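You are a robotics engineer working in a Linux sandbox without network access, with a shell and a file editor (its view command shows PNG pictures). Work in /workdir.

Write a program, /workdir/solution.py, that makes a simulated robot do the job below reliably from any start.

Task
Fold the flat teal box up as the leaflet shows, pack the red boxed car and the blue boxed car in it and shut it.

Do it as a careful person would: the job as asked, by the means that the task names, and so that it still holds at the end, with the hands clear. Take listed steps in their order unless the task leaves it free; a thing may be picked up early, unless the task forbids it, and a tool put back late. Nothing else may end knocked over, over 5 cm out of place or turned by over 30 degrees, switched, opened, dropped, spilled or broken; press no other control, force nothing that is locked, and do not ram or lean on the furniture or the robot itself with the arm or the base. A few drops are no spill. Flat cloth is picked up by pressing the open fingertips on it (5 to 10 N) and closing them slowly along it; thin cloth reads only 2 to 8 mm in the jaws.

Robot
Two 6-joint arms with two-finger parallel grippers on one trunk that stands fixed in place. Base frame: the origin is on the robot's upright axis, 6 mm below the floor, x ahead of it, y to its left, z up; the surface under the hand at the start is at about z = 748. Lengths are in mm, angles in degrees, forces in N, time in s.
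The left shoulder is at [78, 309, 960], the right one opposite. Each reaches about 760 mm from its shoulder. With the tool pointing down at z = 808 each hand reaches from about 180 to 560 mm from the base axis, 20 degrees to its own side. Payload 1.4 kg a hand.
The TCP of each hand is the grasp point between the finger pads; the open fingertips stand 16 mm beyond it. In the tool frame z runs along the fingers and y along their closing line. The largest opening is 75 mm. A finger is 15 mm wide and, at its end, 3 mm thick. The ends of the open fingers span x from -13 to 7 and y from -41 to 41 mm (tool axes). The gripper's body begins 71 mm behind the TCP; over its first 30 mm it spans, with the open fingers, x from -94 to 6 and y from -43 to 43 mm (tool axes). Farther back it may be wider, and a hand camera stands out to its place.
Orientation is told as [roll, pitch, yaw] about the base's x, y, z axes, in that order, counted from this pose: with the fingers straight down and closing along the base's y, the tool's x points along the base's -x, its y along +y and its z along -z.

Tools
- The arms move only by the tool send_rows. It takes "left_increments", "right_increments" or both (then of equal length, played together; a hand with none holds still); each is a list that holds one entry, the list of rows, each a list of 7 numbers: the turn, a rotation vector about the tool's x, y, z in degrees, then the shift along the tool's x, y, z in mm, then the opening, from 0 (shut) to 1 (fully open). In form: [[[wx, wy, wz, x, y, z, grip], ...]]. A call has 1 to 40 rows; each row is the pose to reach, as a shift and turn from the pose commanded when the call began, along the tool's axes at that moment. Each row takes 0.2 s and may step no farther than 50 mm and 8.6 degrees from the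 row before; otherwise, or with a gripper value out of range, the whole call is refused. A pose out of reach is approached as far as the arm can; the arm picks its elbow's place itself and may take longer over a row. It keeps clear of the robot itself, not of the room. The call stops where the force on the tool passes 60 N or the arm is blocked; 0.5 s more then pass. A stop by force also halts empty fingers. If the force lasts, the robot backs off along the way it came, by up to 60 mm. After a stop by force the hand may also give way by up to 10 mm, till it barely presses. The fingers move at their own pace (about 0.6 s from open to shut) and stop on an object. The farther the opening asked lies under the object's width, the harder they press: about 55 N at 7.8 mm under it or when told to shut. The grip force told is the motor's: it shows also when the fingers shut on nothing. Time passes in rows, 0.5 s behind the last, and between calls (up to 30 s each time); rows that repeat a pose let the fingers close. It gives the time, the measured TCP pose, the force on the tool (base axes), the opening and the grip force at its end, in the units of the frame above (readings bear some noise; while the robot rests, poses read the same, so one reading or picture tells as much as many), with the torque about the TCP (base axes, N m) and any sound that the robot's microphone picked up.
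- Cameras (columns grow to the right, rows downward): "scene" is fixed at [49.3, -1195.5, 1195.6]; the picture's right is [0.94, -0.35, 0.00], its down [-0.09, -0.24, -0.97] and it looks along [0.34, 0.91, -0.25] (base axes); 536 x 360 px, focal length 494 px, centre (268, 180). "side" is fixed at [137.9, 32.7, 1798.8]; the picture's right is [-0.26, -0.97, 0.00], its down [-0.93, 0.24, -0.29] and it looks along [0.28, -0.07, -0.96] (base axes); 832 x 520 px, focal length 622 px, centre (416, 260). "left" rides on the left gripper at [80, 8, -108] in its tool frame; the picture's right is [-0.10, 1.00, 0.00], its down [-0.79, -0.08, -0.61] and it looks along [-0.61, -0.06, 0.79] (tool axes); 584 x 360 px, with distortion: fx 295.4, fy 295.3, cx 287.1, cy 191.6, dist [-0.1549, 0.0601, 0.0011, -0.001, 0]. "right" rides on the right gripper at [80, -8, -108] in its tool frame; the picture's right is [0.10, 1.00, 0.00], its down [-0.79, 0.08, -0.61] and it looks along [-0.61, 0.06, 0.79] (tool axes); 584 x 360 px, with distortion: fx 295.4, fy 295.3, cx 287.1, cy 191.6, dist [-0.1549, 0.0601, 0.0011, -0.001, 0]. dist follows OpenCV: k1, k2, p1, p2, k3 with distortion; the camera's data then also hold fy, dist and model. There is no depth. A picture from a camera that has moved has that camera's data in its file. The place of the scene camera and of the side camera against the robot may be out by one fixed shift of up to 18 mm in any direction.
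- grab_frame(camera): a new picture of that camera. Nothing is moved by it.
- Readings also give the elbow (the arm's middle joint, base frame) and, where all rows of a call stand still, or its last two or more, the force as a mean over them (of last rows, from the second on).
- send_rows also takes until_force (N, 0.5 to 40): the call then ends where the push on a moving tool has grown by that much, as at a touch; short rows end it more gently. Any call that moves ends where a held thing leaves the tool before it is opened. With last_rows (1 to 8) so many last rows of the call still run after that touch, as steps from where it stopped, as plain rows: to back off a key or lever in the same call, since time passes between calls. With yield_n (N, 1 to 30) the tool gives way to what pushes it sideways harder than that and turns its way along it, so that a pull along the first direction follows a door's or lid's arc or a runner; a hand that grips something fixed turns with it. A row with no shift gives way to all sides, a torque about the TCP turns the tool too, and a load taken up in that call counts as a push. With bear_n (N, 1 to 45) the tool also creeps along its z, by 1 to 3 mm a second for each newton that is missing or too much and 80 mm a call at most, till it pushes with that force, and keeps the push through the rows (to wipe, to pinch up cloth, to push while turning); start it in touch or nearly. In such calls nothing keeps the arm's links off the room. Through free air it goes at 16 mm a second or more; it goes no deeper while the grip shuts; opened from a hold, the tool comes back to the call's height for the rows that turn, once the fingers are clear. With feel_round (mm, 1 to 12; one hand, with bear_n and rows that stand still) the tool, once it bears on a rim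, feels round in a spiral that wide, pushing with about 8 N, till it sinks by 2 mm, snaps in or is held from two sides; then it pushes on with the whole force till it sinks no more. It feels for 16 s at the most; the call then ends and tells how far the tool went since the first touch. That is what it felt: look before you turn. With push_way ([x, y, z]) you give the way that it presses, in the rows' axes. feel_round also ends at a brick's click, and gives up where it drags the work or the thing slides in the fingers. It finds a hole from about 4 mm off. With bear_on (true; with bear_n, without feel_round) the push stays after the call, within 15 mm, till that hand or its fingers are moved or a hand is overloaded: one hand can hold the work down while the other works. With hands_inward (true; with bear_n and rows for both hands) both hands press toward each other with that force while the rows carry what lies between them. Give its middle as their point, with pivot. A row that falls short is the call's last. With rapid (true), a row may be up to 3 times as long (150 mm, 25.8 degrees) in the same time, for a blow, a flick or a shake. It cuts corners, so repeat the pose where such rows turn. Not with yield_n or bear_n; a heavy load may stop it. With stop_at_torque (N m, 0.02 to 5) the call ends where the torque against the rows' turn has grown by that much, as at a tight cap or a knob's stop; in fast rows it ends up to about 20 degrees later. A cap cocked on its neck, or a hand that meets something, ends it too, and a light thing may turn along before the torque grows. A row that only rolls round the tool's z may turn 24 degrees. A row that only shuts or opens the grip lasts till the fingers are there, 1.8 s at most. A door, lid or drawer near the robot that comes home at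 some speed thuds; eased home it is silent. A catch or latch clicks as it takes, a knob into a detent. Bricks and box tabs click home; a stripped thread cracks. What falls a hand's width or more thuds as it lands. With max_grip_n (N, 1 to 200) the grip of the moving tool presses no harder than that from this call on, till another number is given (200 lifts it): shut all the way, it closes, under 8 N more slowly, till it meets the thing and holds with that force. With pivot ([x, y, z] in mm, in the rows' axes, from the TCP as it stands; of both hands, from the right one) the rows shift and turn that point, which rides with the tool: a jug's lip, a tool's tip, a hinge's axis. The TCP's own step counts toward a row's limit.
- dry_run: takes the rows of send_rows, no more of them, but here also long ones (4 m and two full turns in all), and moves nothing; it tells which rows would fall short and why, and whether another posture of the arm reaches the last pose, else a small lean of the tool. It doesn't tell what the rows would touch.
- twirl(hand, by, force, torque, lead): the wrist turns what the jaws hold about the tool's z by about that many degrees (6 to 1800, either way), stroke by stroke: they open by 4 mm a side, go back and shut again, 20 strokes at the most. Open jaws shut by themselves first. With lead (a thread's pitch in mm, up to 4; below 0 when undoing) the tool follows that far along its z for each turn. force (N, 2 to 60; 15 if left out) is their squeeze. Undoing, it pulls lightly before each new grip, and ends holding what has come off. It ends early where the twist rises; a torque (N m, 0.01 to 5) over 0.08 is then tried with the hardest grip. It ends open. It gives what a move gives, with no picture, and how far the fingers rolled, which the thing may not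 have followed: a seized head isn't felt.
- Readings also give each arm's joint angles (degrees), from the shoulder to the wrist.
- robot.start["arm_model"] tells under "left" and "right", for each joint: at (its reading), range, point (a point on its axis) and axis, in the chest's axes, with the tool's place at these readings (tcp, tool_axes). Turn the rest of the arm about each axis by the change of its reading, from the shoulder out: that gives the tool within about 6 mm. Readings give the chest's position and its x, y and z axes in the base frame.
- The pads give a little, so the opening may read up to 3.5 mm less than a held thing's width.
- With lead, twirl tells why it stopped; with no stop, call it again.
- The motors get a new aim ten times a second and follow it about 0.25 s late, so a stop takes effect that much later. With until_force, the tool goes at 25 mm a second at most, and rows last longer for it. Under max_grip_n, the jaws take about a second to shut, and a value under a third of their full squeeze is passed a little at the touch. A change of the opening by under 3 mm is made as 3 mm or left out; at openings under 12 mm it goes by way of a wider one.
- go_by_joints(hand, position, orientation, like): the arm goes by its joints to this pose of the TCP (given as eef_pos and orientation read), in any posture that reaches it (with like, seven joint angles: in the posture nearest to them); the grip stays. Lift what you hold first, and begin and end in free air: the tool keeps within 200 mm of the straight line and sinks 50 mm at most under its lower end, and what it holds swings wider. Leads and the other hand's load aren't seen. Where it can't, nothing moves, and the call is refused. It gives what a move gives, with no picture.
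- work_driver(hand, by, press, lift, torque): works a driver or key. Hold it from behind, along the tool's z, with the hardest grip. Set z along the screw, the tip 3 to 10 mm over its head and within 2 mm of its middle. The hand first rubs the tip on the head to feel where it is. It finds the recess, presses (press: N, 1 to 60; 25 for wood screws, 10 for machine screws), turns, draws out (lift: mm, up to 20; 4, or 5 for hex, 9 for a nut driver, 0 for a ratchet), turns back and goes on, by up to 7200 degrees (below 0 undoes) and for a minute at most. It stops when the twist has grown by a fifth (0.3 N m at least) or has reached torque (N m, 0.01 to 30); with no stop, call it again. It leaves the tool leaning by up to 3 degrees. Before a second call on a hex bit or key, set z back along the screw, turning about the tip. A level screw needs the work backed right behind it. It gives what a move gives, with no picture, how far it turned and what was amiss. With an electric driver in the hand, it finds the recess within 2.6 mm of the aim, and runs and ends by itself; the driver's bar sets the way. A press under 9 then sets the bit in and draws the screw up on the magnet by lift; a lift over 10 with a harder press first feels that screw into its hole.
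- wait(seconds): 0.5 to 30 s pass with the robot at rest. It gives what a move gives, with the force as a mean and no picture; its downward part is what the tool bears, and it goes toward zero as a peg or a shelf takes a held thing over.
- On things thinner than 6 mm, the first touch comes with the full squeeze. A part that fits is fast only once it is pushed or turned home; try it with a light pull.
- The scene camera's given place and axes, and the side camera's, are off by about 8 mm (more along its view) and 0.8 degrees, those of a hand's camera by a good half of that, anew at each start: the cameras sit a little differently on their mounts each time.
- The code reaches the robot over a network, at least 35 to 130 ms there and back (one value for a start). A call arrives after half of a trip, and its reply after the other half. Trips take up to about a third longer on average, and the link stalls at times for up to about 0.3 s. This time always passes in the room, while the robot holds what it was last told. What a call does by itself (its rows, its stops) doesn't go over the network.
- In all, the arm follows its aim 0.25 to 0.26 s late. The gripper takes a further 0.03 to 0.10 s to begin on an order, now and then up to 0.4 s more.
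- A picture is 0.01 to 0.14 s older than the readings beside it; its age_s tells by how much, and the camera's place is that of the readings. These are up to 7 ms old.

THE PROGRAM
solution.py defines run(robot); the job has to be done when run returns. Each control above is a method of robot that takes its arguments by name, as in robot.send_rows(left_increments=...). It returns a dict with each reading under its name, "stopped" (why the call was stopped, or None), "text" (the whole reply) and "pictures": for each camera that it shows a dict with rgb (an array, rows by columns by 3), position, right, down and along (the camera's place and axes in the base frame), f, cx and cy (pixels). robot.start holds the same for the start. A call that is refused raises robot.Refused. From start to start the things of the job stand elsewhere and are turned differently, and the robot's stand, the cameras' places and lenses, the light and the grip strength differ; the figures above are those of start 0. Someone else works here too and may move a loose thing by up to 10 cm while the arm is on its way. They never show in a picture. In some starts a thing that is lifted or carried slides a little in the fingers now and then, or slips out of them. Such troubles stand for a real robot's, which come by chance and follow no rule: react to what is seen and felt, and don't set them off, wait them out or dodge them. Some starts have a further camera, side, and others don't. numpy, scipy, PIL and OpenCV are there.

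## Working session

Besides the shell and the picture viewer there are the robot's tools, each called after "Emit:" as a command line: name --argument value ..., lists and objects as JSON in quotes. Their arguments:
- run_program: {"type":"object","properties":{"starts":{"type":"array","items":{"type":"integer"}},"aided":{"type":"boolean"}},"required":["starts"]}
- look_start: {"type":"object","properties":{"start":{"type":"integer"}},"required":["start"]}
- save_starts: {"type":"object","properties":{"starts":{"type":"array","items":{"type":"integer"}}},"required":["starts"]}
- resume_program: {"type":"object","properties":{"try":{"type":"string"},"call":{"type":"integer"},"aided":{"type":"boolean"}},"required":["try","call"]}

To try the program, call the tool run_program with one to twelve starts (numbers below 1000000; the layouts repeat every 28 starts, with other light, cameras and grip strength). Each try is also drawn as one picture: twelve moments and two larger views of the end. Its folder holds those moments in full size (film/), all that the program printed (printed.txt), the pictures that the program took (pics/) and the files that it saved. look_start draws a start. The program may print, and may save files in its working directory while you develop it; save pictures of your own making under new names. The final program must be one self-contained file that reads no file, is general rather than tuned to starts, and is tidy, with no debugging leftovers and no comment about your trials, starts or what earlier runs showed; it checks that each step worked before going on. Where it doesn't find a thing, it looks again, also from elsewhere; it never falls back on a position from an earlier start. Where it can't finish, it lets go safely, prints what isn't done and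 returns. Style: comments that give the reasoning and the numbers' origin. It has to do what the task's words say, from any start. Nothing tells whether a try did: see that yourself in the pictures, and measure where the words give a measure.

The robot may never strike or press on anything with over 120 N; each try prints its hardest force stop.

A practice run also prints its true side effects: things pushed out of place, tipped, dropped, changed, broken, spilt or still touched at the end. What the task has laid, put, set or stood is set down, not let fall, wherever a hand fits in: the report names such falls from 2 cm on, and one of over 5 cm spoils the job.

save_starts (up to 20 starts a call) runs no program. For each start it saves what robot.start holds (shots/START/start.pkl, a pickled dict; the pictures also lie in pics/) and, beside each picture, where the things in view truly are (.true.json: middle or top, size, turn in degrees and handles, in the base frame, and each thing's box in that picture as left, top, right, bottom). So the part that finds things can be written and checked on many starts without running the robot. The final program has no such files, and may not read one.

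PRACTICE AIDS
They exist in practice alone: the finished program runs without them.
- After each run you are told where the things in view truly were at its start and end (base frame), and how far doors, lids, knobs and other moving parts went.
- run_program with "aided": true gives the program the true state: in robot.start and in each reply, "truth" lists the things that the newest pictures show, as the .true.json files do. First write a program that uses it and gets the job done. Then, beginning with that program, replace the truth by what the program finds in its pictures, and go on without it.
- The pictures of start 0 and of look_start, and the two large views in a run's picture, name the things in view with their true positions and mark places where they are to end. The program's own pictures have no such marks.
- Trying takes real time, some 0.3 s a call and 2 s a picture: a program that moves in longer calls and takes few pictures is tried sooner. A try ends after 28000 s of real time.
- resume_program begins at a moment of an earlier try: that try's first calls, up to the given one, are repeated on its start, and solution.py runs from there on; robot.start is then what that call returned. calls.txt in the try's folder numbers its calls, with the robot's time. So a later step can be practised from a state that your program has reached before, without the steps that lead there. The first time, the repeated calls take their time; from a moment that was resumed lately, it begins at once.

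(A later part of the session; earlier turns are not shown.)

```bash
cd /workdir && cat core.py steps.py st2.py
```

```text
from vis0 import *
from tips import mount,find_tip,finger_pts,PAR
from scipy.optimize import least_squares
import os
np.set_printoptions(precision=1,suppress=True,linewidth=170)
def rv(w): return Rot.from_rotvec(w,degrees=True).as_matrix()
def unrv(R): return Rot.from_matrix(R).as_rotvec(degrees=True)
def grav(K,q):
    p,R,P,A=K.fk(q,True)
    ms=[(1.0,(P[1]+P[2])/2,1),(1.0,(P[2]+P[3])/2,2),(0.4,(P[3]+P[4])/2,3),(0.4,P[5],4),(0.8,p+R@[-40,0,-85],5)]
    return np.array([sum(A[j]@np.cross(c-P[j],[0,0,-9.81*m]) for m,c,k in ms if k>=j) for j in range(6)])/1000
QM=np.array([25,40,95,45,90,0.]); GM=np.array([0,7,4,1,0,0.])
SIG=np.r_[1.5,1.5,1.5,4,2,4, .5,1,.5,.5,.5,.2, 1e-3,.08,.1,.4,.6,.1, 4,4,4,.4,.4,.4]
TIP=np.array([0,0,16.]); KJ=np.array([80,80,80,10,10,10.])
DRY=[]
class Hand:
    def __init__(s,start,h):
        s.h=h; s.sg=1 if h=='left' else -1; s.K=Kin(start,h); s.x=np.zeros(24); s.q=s.K.at.copy(); s.read(start)
        s.cmd=s.raw; s.qc=s.q.copy(); s.grip=min(1,s.w/75); s.aim=s.pose(); s.W=np.zeros(6); s.bias=np.zeros(6)
    def read(s,r):
        h=s.h; s.raw=np.array(r[h+'_eef_pos'],float),rpy(*r[h+'_orientation']); s.w=r[h+'_grip_width']; s.F=np.array(r[h+'_ft_force'])
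        s.q=s.K.ik(*s.raw,np.array(r[h+'_joint angles'])[s.K.idx])[0]
    def feat(s,q): return np.radians(q-QM),grav(s.K,q)-GM*np.sign(grav(s.K,QM))
    def dq(s,q,x=None,f=None):
        x=s.x if x is None else x; e,g=s.feat(q) if f is None else f
        return x[:6]+x[6:12]*e+x[12:18]*g
    def pose(s,q=None,x=None,f=None):
        q=s.q if q is None else q; return s.K.fk(q+s.dq(q,x,f))
    def mnt(s,x=None):
        x=s.x if x is None else x; Rm,pm=mount(s.h); return Rm@rv(x[21:24]),pm+x[18:21]
    def cam(s,q=None,x=None,f=None):
        p,R=s.pose(q,x,f); Rm,pm=s.mnt(x); return R@Rm,p+R@pm
    def solve(s,p,R,q0):
        qt,e,_=s.K.ik(p,R,q0+s.dq(q0)); q=qt-s.dq(qt); q=qt-s.dq(q)
        return q,e,np.minimum(q-s.K.rng[:,0],s.K.rng[:,1]-q).min()
def lerp(a,b,step,rstep):
    w=unrv(a[1].T@b[1]); n=max(1,int(np.ceil(np.linalg.norm(b[0]-a[0])/step)),int(np.ceil(np.linalg.norm(w)/rstep)),int(np.ceil(np.linalg.norm(a[3][:3]-b[3][:3])/2.5)))
    return n,w
class Rig:
    def __init__(s,robot):
        s.r=robot; s.last=robot.start; s.H={h:Hand(robot.start,h) for h in('left','right')}; s.L=s.H['left'];s.R=s.H['right']; s.n=0; s.ang={}; s.pics=[]
        s.box={}
    def __getstate__(s): return {k:v for k,v in s.__dict__.items() if k not in('r','pics','last')}
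    def save(s,name): pickle.dump(s,open(f'state_{name}.pkl','wb')); print('saved',name,'call',s.n)
    @staticmethod
    def load(robot,path):
        s=pickle.load(open(path,'rb')); s.r=robot; s.last=robot.start; s.pics=[]
        for H in s.H.values(): H.__dict__.setdefault('W',np.zeros(6)); H.__dict__.setdefault('bias',np.zeros(6))
        return s
    def play(s,P,**kw):
        C={}
        for h,path in P.items():
            H=s.H[h]; q=H.qc; C[h]=[]
            for p,R,g,W in path:
                q,e,m=H.solve(p,R,q); q=q+np.degrees(H.K.jac(q).T@W/1000/KJ)+H.bias; m=np.minimum(q-H.K.rng[:,0],H.K.rng[:,1]-q).min()
                if e>1 or m<1: raise RuntimeError(f'reach {h} {p} {torpy(R)} {q} {e} {m}')
                C[h].append((q,float(np.clip(g,0,1))))
        while any(C.values()):
            rows={}
            for h in C:
                H=s.H[h]; p0,Ra=H.cmd; rows[h+'_increments']=[[[*map(float,unrv(Ra.T@Rc)),*map(float,Ra.T@(pc-p0)),g] for (pc,Rc),g in ((H.K.fk(q),g) for q,g in C[h][:40])]]
            if DRY:
                d=s.r.dry_run(**rows); s.n+=1
                if d['text'] not in DRY: DRY.append(d['text']); print('DRY',s.n,d['text'])
            s.last=s.r.send_rows(**rows,**kw); s.n+=1
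            for H in s.H.values(): H.read(s.last)
            note=[l for l in s.last['text'].split('\n') if not l.startswith(('stops so far','t:','left_','right_','left joints','right joints','chest','truth'))]
            if note: print('NOTE',s.n,note)
            if 'commanded pose is now the measured' in s.last['text']:
                for h in C: H=s.H[h]; H.cmd=H.raw; H.qc=H.q.copy(); H.aim=H.pose(); H.W=np.zeros(6)
                if 'held thing left' not in s.last['stopped']: raise RuntimeError(f'STOP {s.n} {s.last["stopped"]}')
                k=int(s.last['stopped'].split('row ')[1].split()[0])-1; n=1+int(max(np.abs(C[h][k][0]-s.H[h].q).sum() for h in C)/4)
                C={h:[(s.H[h].q+(c[k][0]-s.H[h].q)*j/n,c[k][1]) for j in range(1,n)]+c[k:] for h,c in C.items()}
            else:
                for h in C: H=s.H[h]; H.qc=C[h][:40][-1][0]; H.cmd=H.K.fk(H.qc); C[h]=C[h][40:]
            with open('log.pkl','ab') as f: pickle.dump({h:(H.qc,H.q,H.F,s.last[h+'_torque'],H.w,s.last['t']) for h,H in s.H.items()},f)
        for h,path in P.items(): H=s.H[h]; p,R,H.grip,H.W=path[-1]; H.aim=(p,R)
    def move(s,step=30,rstep=7,hold=0,kw={},**T):
        # each target: (p,R,g) or list of them
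        T={h:[(*w,np.zeros(6))[:4] for w in (t if isinstance(t,list) else [t])] for h,t in T.items()}; M=max(map(len,T.values())); P={h:[] for h in T}
        cur={h:(*s.H[h].aim,s.H[h].grip,s.H[h].W) for h in T}
        for k in range(M):
            nx={h:t[min(k,len(t)-1)] for h,t in T.items()}; n=max(lerp(cur[h],nx[h],step,rstep)[0] for h in T)
            for h in T:
                a,b=cur[h],nx[h]; w=unrv(a[1].T@b[1])
                P[h]+=[(a[0]+(b[0]-a[0])*j/n,a[1]@rv(w*j/n),a[2]+(b[2]-a[2])*j/n,a[3]+(b[3]-a[3])*j/n) for j in range(1,n+1)]
            cur=nx
        for h in T: P[h]+=[P[h][-1]]*hold
        s.play(P,**kw)
    def jaws(s,h,g,N=200):
        H=s.H[h]; s.play({h:[(*H.aim,g,H.W)]},max_grip_n=N)
        if g==0 and N==200 and H.w>2: s.play({h:[(*H.aim,g,H.W)]*3})
    def grab(s,c):
        r=s.r.grab_frame(camera=c); s.n+=1; s.tr=r; return r['pictures'][c]
    def at(s,h,uvz,R,pt=TIP,g=0,F=(0,0,0)):
        o,B=s.box[h]; R=B@R; r=R@np.array(pt,float); F=B@np.array(F,float); return (o+B@np.array(uvz,float)-r,R,g,np.r_[F,np.cross(r,F)])
    def force(s,h,pt=TIP):
        H=s.H[h]; J=H.K.jac(H.q); r=H.pose()[1]@np.array(pt,float); Jp=(J[:3]+np.cross(J[3:].T,r).T)/1000; w=1/np.array([.4,.4,.4,.1,.08,.08])
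        return s.box[h][1].T@np.linalg.lstsq(Jp.T*w[:,None],w*KJ*np.radians(H.qc-H.bias-H.q),rcond=None)[0]
    def learn(s,h,k=1): H=s.H[h]; H.bias=H.bias+k*(H.qc-H.q-H.bias)
    def rel(s,h,pt=TIP):
        o,B=s.box[h]; p,R=s.H[h].pose(); return B.T@(p+R@np.array(pt,float)-o)
    def sight(s,h,wide=False):
        H=s.H[h]; c=s.grab(h); s.ang.update({k:v for k,v in truth(s.tr).items() if k!='box'}); o,B=s.box[h]; Rw,pw=H.cam(); Rc,pc=B.T@Rw,B.T@(pw-o); m=finger_mask(c,h,H.w,8)
        if wide: Rc=coarse(c,Rc,pc,s.ang,m)
        R2,p2,inf=fit(c,Rc,pc,s.ang,m)
        pickle.dump(dict(h=h,c=c,q=H.q,w=H.w,x=H.x,box=s.box[h],ang=dict(s.ang),truth=s.tr['truth']),open('looks.pkl','ab'))
        return dict(h=h,c=c,q=H.q.copy(),R=R2,p=p2,A=inf['A'],n=int(np.sum(abs(inf['r'])<1)),nv=inf['nv'],f=H.feat(H.q))
    def calibrate(s,views):
        tips={}
        for h,H in s.H.items():
            C=[v['c'] for v in views if v['h']==h]; m=np.percentile(np.array([c['rgb'] for c in C]),70,axis=0)
            G=np.minimum(m.max(2),130).astype(np.float32); tips[h]=np.array([find_tip(G,C[0],h,sg)[0] for sg in(-1,1)]),C[0]
        AP=np.array([finger_pts(sg,PAR,76.4)[2:4].mean(0) for sg in(-1,1)]); o0,B0=s.box['left']; lever=np.array([0,-20,145.])
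        def res(x,rep=False):
            X={'left':x[:24],'right':x[24:48]}; o=o0+x[48:51]; B=B0@rv([0,0,x[51]]); out=[]
            for v in views:
                Rw,pw=s.H[v['h']].cam(v['q'],X[v['h']],v['f']); Rc,pc=B.T@Rw,B.T@(pw-o)
                out.append(np.r_[unrv(v['R'].T@Rc)/.2,(pc+Rc@lever-v['p']-v['R']@lever)/.8])
            if rep: return np.array(out)*np.r_[[.2]*3,[.8]*3]
            for h,H in s.H.items(): out+=[X[h]/SIG,(proj(tips[h][1],*H.mnt(X[h]),AP)-tips[h][0]).ravel()/.3]
            return np.concatenate(out)
        x=least_squares(res,np.zeros(52),max_nfev=10).x
        s.L.x,s.R.x=x[:24],x[24:48]; b=(o0+x[48:51],B0@rv([0,0,x[51]])); s.box={'left':b,'right':b}
        for H in s.H.values(): H.aim=H.pose(H.qc)
        e=res(x,True); print('cal',e.std(0).round(2),'box',b[0],unrv(b[1])[2].round(2),s.L.x[:6],s.R.x[:6],s.L.x[18:21],s.R.x[18:21])
    def survey(s):
        o,B=s.box['left']; views=[]
        park={'left':(np.array([300,280,950.]),rpy(0,-10,-20),1),'right':(np.array([300,-280,950.]),rpy(0,-10,20),1)}
        s.move(**park)
        for h,H in s.H.items():
            sg=H.sg
            for roll,pitch,yaw,z,u,v in((0,0,20,150,0,0),(25,-15,10,90,20,0),(35,10,-10,60,-20,20),(0,-30,60,70,0,0),(0,10,90,80,30,0),(-10,-5,45,60,-60,0),(15,-20,0,60,60,0)):
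                R=rpy(-sg*roll,pitch,-sg*yaw); aim=o+B@[u,sg*v,0]; d=R@[-.5,0,.86]; p=aim+d/d[2]*(z+115)-R@[80,0,-108]
                q,e,m=H.solve(p,R,H.qc)
                if e>1 or m<6: print('skip',h,roll,pitch,yaw); continue
                s.move(**{h:(p,R,1)},hold=1); views.append(s.sight(h,True))
            s.move(**{h:[(H.aim[0]*[1,1,0]+[0,0,900],rpy(0,-20,-sg*20),1),park[h]]})
        s.calibrate(views)
    def look(s,h,wide=False):
        v=s.sight(h,wide); Rw,pw=s.H[h].cam(); B=Rw@v['R'].T; o=pw-B@v['p']; o0,B0=s.box[h]
        return o,B
from core import *
def tool(z,x):
    z=np.array(z,float); z/=np.linalg.norm(z); x=np.array(x,float); x-=z*(x@z); x/=np.linalg.norm(x); return np.array([x,np.cross(z,x),z]).T
U,V,Z=np.eye(3); sn,cs=lambda a:np.sin(np.radians(a)),lambda a:np.cos(np.radians(a))
SEEN={}
def T(b,tag,h=None,pt=TIP):
    t=truth(b.last); print(tag,*([b.rel(h,pt),b.H[h].w] if h else []),t.pop('box',''),' '.join(f'{k}{v:.0f}' for k,v in sorted(t.items()) if abs(v-SEEN.get(k,0))>1.5 and not SEEN.update({k:v})))
def sync(b):
    b.grab('side'); t=truth(b.tr); t.pop('box',0); b.ang={**{k:v for k,v in b.ang.items() if abs(v)>10},**t}
def relook(b,h,wide=False):
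    b.box[h]=b.look(h,wide)
    if type(b.r).__name__!='R': o,B=boxframe(b.tr); b.box[h]=(np.r_[o[:2],735.5]+[16.5,-4,-4.5],B)
def drag(b,h,xy,yaw):
    H=b.H[h]
    for it in range(4):
        o,B=b.box[h]; y0=np.degrees(np.arctan2(B[1,0],B[0,0])); d=np.array(xy)-o[:2]
        if np.linalg.norm(d)<6 and abs(yaw-y0)<2: return
        R=tool(-Z,-U); F=(0,0,-8)
        b.move(**{h:b.at(h,(0,0,50),R,g=1)},hold=1); b.move(**{h:[b.at(h,(0,0,3),R,g=1),b.at(h,(0,0,3),R,g=1,F=F)]},step=12)
        p0,R0_=H.pose(); goal=(np.r_[xy,o[2]],rv([0,0,yaw-y0])@B); b.box[h]=goal; lead=np.zeros(3)
        for k in range(3):
            b.move(**{h:b.at(h,(0,0,3),R,g=1,F=F+goal[1].T@lead)},step=8,rstep=3,hold=1)
            p,Rn=H.pose(); Q=Rn@R0_.T; now=p+Q@(o-p0); e=(goal[0]-now)*[1,1,0]; print(' drag',e)
            if np.linalg.norm(e)<4: break
            lead=lead+.2*e
        turn=unrv(Q)[2]; b.box[h]=(np.r_[now[:2],o[2]],rv([0,0,turn])@B)
        b.move(**{h:[b.at(h,(0,0,3),R,g=1,F=F),b.at(h,(0,0,3),R,g=1),b.at(h,(0,0,110),R,g=1)]},hold=1); relook(b,h,True)
def straddle(b,h,c,n,L,cam,phi0,d,amax,N=12,Fd=18,log=True):
    # c: point of the crease (table level), n: outward unit vector
    H=b.H[h]; c=np.array(c,float); R0_=tool(-Z,cam); ax=np.cross(n,Z); side=-np.sign(R0_[:,1]@n)
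    hh=L*sn(phi0)+1.5*(1-cs(phi0)); a0=-np.degrees(np.arctan(3.3/(d+L+6)))
    def geo(al):
        dl=np.degrees(np.arcsin(min(1,(hh+d*sn(al-a0))/L))); return d*cs(al)+L*cs(dl)+1.5*sn(dl),al-a0+dl
    def P(al,w,z=3,F=0,g=None): return b.at(h,c-n*d+Z*z,rotv(ax,al)@R0_,(0,side*(w/2+1),16),w/75 if g is None else g,(0,0,-F))
    w0=geo(a0)[0]; wo=min(75,w0+9); up=max(14,hh+10); top=min(100,max(70,b.rel(h)[2]))
    b.move(**{h:[P(a0,wo,top),P(a0,wo,70)]},hold=2,kw=dict(max_grip_n=N)); b.learn(h,.7); relook(b,h)
    b.move(**{h:[P(a0,wo,up)]},step=15); b.move(**{h:[P(a0,wo,3),P(a0,wo,3,Fd)]},step=6)
    if log: T(b,'down',h,(0,side*H.w/2,16))
    b.move(**{h:[P(a0,w,3,Fd) for w in np.linspace(wo,w0,4)[1:]]+[P(a0,w0,3,Fd,0)]},hold=3)
    if log: T(b,'shut',h,(0,side*H.w/2,16))
    b.move(**{h:[P(a,geo(a)[0],3,Fd,0) for a in np.linspace(a0,amax,int((amax-a0)/3)+1)[1:]]},hold=1)
    w1,ph=geo(amax)
    if log: T(b,f'top want {w1:.1f} {ph:.0f}',h,(0,side*H.w/2,16))
    b.move(**{h:[P(amax,min(75,w1+8),3,Fd),P(amax-8,min(75,w1+14),3,Fd/2),P(amax-12,75,3,0),P(amax-12,75,15),P(5,75,70)]},step=15)
    if log: T(b,'left')
def pinchwall(b,h,c,n,L,cam,phi0,over,N=25,Fd=10,log=True):
    H=b.H[h]; c=np.array(c,float); R0_=tool(-Z,cam); ax=np.cross(n,Z); side=-np.sign(R0_[:,1]@n)
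    def P(al,w,d,z=3,F=0,g=None): return b.at(h,c-n*d+Z*z,rotv(ax,al)@R0_,(0,side*(w/2+.5),16),w/75 if g is None else g,(0,0,-F))
    d=max(7,7-L*cs(phi0)); w0=d+max(0,L*cs(phi0))+2; wo=w0+7
    b.move(**{h:[P(0,wo,d,max(70,b.rel(h)[2])),P(0,wo,d,70)]},hold=2,kw=dict(max_grip_n=N)); b.learn(h,.7); relook(b,h)
    b.move(**{h:[P(0,wo,d,15)]},step=12); b.move(**{h:[P(0,wo,d,3),P(0,wo,d,3,Fd)]},step=6)
    if log: T(b,'down',h,(0,side*H.w/2,16))
    b.move(**{h:[P(0,w,min(d,w-1.5),3,Fd) for w in np.linspace(wo,3,int(wo/4))[1:]]+[P(0,3,1.5,3,Fd,0)]},hold=4)
    if log: T(b,'shut',h,(0,side*H.w/2,16))
    b.move(**{h:P(over,3,1.5,3,Fd,0)},rstep=3,hold=1)
    if log: T(b,'over %s'%unrv((b.box[h][1].T@H.pose()[1])@R0_.T),h,(0,side*H.w/2,16))
    b.move(**{h:[P(over-16,3,1.5,3,Fd,0)]},rstep=4)
    b.move(**{h:[P(over-16,20,10,3,0)]},hold=2); b.move(**{h:[P(0,20,10,70,0)]},step=15)
    if log: T(b,'left')
from steps import *
def A(*x): return np.array(x,float)
def unit(v): v=np.array(v,float); return v/np.linalg.norm(v)
def lean(d,t,cam):
    """tool leaning by t toward the level direction d, camera side toward cam"""
    d=unit(d); return rotv(np.cross(Z,d),t)@tool(-Z,cam)
def az(a): return A(cs(a),sn(a),0)
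FING=np.array([(x,s*np.interp(z,[0,16,36,56],[2.2,5,11,19]),-z) for z in np.arange(0,60,2.) for x in np.linspace(-np.interp(z,[0,16,36,51,68],[5,20,40,55,94]),5.5,8) for s in(-1,1)])
def touch(name,ang,pt,R):
    Rp,tp=frames(ang)[name]; loc=FING@R.T@Rp; m=inpoly(loc[:,:2]+pt,PANELS[name][3]); n=Rp[:,2]
    return Rp@A(*pt,0)+tp-n*loc[m,2].max(),n
def now(b): return truth(b.last)
def hold(b,h,uv,R,F=18,look=True):
    top=b.at(h,(*uv,75),R,g=1); b.move(**{h:top},hold=2); b.learn(h,.7)
    if look: relook(b,h)
    b.jaws(h,0)
    b.move(**{h:[b.at(h,(*uv,10),R)]},step=15); b.move(**{h:[b.at(h,(*uv,3),R),b.at(h,(*uv,3),R,F=(0,0,-F))]},step=5)
    b.held=(h,uv,R)
def unhold(b,z=80):
    h,uv,R=b.held; b.move(**{h:[b.at(h,(*uv,3),R),b.at(h,(*uv,z),R)]},step=20)
def settle(b,h,tip,R,F,tol=2,cap=10,n=3,**k):
    F=np.array(F,float)
    for i in range(n):
        e=tip-b.rel(h,k.get('pt',TIP))
        if np.linalg.norm(e)<tol: break
        d=.3*e; F=F+d*min(1,2.5/np.linalg.norm(d)); F*=min(1,cap/np.linalg.norm(F)); b.move(**{h:b.at(h,tip,R,F=F,**k)},hold=1)
    return F
def foldup(b,h,c,n,L,cam,peak,phi0):
    c=A(*c,1.5); r=L-11
    def fr(a): return n*cs(a)+Z*sn(a),Z*cs(a)-n*sn(a)
    def tip(a): e,m=fr(a); return c+r*e-3.5*m
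    def R(a): return lean(n,np.interp(a,[30,120,170],[45,28,15]),cam)
    out=c+n*(L+10); b.move(**{h:b.at(h,out+Z*70,R(0),g=1)},hold=2); b.learn(h,.7); relook(b,h)
    b.jaws(h,0); b.move(**{h:b.at(h,out+Z*10,R(0))},step=15)
    b.move(**{h:[b.at(h,out,R(0),F=-2*Z),b.at(h,c+n*(L-4),R(0),F=-2*Z-2*n)]},step=4,hold=1); T(b,'under',h)
    a0=8; f=np.zeros(2)
    for a1 in (50,90,peak):
        def F(a): e,m=fr(a); return f[0]*e+(f[1]+np.interp(a,[phi0,phi0+14,160],[0,1.3,6]))*m
        b.move(**{h:[b.at(h,tip(a),R(a),F=F(a)) for a in np.linspace(a0,a1,int((a1-a0)/6)+2)[1:]]},hold=1)
        f=f+np.array(fr(a1))@(settle(b,h,tip(a1),R(a1),F(a1))-F(a1)); a0=a1; T(b,f'at {a1} {f} {tip(a1)}',h)
    s=.58*(peak-14)
    b.move(**{h:[b.at(h,tip(a),R(a),F=F(peak)@fr(peak)[1]*fr(a)[1]*np.clip((a-s)/(peak-s),0,1)) for a in np.linspace(peak,s-22,12)[1:]]},hold=1)
    b.move(**{h:b.at(h,tip(s-22)+n*35+Z*55,R(s-22))},step=20); T(b,'free')
def hand(sv): return 'left' if sv>0 else 'right'
def sidewall(b,sv):
    h,o=hand(sv),hand(-sv); nm='LS' if sv>0 else 'RS'; n=sv*V
    b.move(**{o:b.at(o,-n*130+Z*90,lean(-n,22,-U))})
    straddle(b,h,n*76.5,n,43.5,-U,0,16,22,log=False); sync(b); print(b.ang)
    b.move(**{h:b.at(h,n*135+Z*75,lean(n,45,-U),g=1)})
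    hold(b,o,(0,0),lean(-n,22,-U)); foldup(b,h,(0,76.5*sv),n,43.5,-U,128,b.ang.get(nm,0)); unhold(b); sync(b)
def ear(b,sv,su,peak=150):
    h,o=hand(sv),hand(-sv); w='LS' if sv>0 else 'RS'; nm=w[0]+('FE' if su<0 else 'BE'); n=sv*V; ph=b.ang[w]
    R=lean(n,max(12,90-ph),n); pt=(su*(65.6+36),sv*100)
    def P(a,f=0,off=0):
        p,m=touch(nm,{w:ph,nm:a},pt,R); return p-m*off,m*f
    up=R@A(0,0,-1); a0=b.ang.get(nm,0); p0=P(a0,off=8)[0]
    b.move(**{h:b.at(h,p0+up*70,R,g=1)},hold=2); b.learn(h,.7); relook(b,h)
    hold(b,o,(-su*25,-sv*15),lean(-n,22,-U))
    b.jaws(h,0); b.move(**{h:b.at(h,p0,R)},step=12); f=np.zeros(3)
    for a1 in (90,peak):
        b.move(**{h:[b.at(h,P(a)[0],R,F=P(a,1+a/100)[1]) for a in np.linspace(a0,a1,int((a1-a0)/8)+2)[1:]]},hold=1); a0=a1
        T(b,f'ear {a1} {P(a1)[0]}',h)
    F=settle(b,h,P(peak)[0],R,P(peak,2.5)[1],cap=5); T(b,f'ear {F}',h); s=.58*(peak-14)
    b.move(**{h:[b.at(h,P(a)[0],R) for a in np.linspace(peak,s-18,10)[1:]]},hold=1)
    b.move(**{h:b.at(h,P(s-18)[0]+up*70,R)},step=15); T(b,'free'); unhold(b); sync(b)
def truecar(b,h,which):
    """car pose in this hand's frame, from the truth (development only)"""
    b.grab('side'); cars=sorted([t for t in b.tr['truth'] if t['name']=='boxed car'],key=lambda t:-t['centre'][1]); t=cars[which]
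    o,B=boxframe(b.tr); o2,B2=b.box[h]; return B.T@(A(*t['centre'])-o),t['yaw']-np.degrees(np.arctan2(B[1,0],B[0,0])),t['size']
def movecar(b,h,c,yaw,c2,yaw2,lift=8):
    H=b.H[h]; best=None
    for k in (0,180):
        for k2 in (0,180):
            d=(yaw2+k2-yaw-k+180)%360-180
            if abs(d)>90: continue
            R1,R2=tool(-Z,az(yaw+k)),tool(-Z,az(yaw2+k2)); m=min(H.solve(*b.at(h,(*p[:2],8),R)[:2],H.qc)[2] for p,R in((c,R1),(c2,R2)))
            if best is None or m>best[0]: best=(m,R1,R2)
    _,R1,R2=best; P=lambda p,z,R,g:b.at(h,(*p[:2],z),R,g=g)
    b.move(**{h:P(c,70,R1,1)},hold=2); b.learn(h,.7); b.move(**{h:P(c,8,R1,1)},step=15); b.move(**{h:P(c,8,R1,0)},hold=5,kw=dict(max_grip_n=9)); print('car w',H.w)
    b.move(**{h:[P(c,8+lift,R1,0),P(c2,8+lift,R2,0)]},step=15); print('car w',H.w,b.force(h)); b.move(**{h:P(c2,6,R2,0)},step=4,hold=1); b.move(**{h:P(c2,7,R2,.85)},hold=2); b.move(**{h:P(c2,80,R2,.85)})
def pinchside(b,h,sv,u=15):
    w='LS' if sv>0 else 'RS'; ph=b.ang[w]; n=sv*V; R=lean(n,90-ph,-U); Rp,tp=frames(b.ang)[w]; p=Rp@A(u,sv*(76.5+18),1.5)+tp; up=-R[:,2]
    b.move(**{h:b.at(h,p+up*65,R,g=1)},hold=2); b.learn(h,.7); relook(b,h,True)
    b.move(**{h:[b.at(h,p+up*40,R,g=.4),b.at(h,p,R,g=.4)]},step=12); b.move(**{h:b.at(h,p,R)},hold=5,kw=dict(max_grip_n=20)); T(b,'pinched',h)
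    return p,R
def carry(b,h,p,R,xy,yaw):
    o,B=b.box[h]; y0=np.degrees(np.arctan2(B[1,0],B[0,0])); path=[]
    for t in np.linspace(0,1,6)[1:]:
        b.box[h]=(o+t*(A(*xy,o[2])-o),rv([0,0,t*(yaw-y0)])@B); path.append(b.at(h,p,R))
    b.move(**{h:path},step=8,rstep=3,hold=2); T(b,'carried',h)
    for k in b.box: b.box[k]=b.box[h]
CH=('FW','WT','IW')
def front1(b):
    RB=lean(az(120),52,az(210)); side=1 if (RB@V)[2]<0 else -1; lo=(0,side*37.5,16)
    P=lambda p,R=RB,F=(0,0,0):b.at('left',p,R,lo,1,F)
    b.move(left=b.at('left',(0,150,110),lean(V,20,-U)))
    p,R=pinchside(b,'right',-1); carry(b,'right',p,R,(368,35),-45)
    b.move(left=P((-140,105,65)),hold=2); b.learn('left',.7); relook(b,'left',True); b.save('p1')
    Q=lambda a:b.at('right',A(69,0,0)+rv([0,a,0])@(p-A(69,0,0)),rv([0,a,0])@R)
    b.move(right=Q(10),step=6,rstep=3,hold=1); T(b,'tipped','right')
    b.move(left=[P((-140,95,8)),P((-140,56,6))],step=10,hold=1); T(b,'under','left',lo)
    b.move(right=Q(4),step=4,rstep=2,hold=1); b.move(right=(*Q(4)[:2],.4),hold=2); b.move(right=b.at('right',p-R[:,2]*65,R,g=.4),step=15); T(b,'let go')
    hold(b,'right',(12,-12),lean(A(1,-.7,0),27,-V+U*0),look=False); T(b,'held')
    for a in ((25,8,5),(42,17,12),(58,25,20),(72,32,27),(84,38,32)):
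        Rp,tp=frames(dict(zip(CH,a)))['IW']; t=Rp@A(-146,52,-6)+tp
        b.move(left=P(t,F=Rp[:,2]*2),step=8,hold=1); T(b,f'{a} {t}','left',lo)
    for a in ((58,25,20),(25,8,5)):
        Rp,tp=frames(dict(zip(CH,a)))['IW']; t=Rp@A(-146,52,-6)+tp; b.move(left=P(t),step=10)
    b.move(left=[P(t+A(0,50,0)),P(t+A(0,50,30))],step=15); T(b,'free')
def front2(b,v0=12):
    h='left'; R=lambda l:rv([0,-l,0])@lean(V,15,-V); side=1 if R(0)[0,1]>0 else -1
    def P(t,l,w=0,F=(0,0,0),g=None): return b.at(h,t,R(l),(0,side*(w/2+1)*(w>0),16),w/75 if g is None else g,F)
    def C(a,l,r=32): return touch('IW',dict(zip(CH,a)),(-118.8-r,v0),R(l))
    def face(a,r=32):
        Rp,tp=frames(dict(zip(CH,a)))['IW']; return Rp@A(-118.8-r,v0,-1.2)+tp,Rp[:,2]
    f0=b.ang.get('FW',50); t0=C((f0-12,0,0),20)[0]
    b.move(left=[b.at(h,(-150,110,110),lean(az(150),25,az(240)),g=1),P(t0+A(-10,10,60),15,g=1)],hold=2); b.learn(h,.7); relook(b,h,True)
    b.jaws(h,0); b.move(left=P(t0+A(-10,0,60),15)); b.move(left=P(t0,20),step=12)
    for a,l in (((f0,1,1),20),((70,9,8),20),((81,20,18),18),((84,35,30),10),((82,52,46),0)):
        t,n=C(a,l); b.move(left=P(t,l,F=n*np.interp(sum(a),[50,120,180],[0,2,3])),step=6,hold=1); T(b,f'{a} {t}',h)
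    t,n=face(a); b.move(left=P(t,-2,F=n*3)); b.move(left=[P(t,-2,w,n*3) for w in range(8,57,8)],hold=1,kw=dict(max_grip_n=25)); b.move(left=P(t,20,56,n*3),rstep=4,hold=1); T(b,'opened',h,(0,side*28,16))
    for a,l in (((90,55,50),20),((90,62,62),14),((90,68,75),8),((90,70,88),3),((90,72,98),0)):
        t,n=face(a); w=(t[0]+70.5)/cs(l)-1; b.move(left=P(t,l,w,n*4+U*3),step=5,hold=2); T(b,f'{a} {t} {w:.0f}',h,(0,side*(b.L.w/2+1),16))
    b.move(left=P(A(-59.5,v0,13),0,10,g=0),step=4,hold=5); T(b,'shut',h,(0,side*(b.L.w/2+1),16)); b.save('f2')
    b.move(left=P(A(-55,v0,13),0,20),hold=3); T(b,'eased',h)
```

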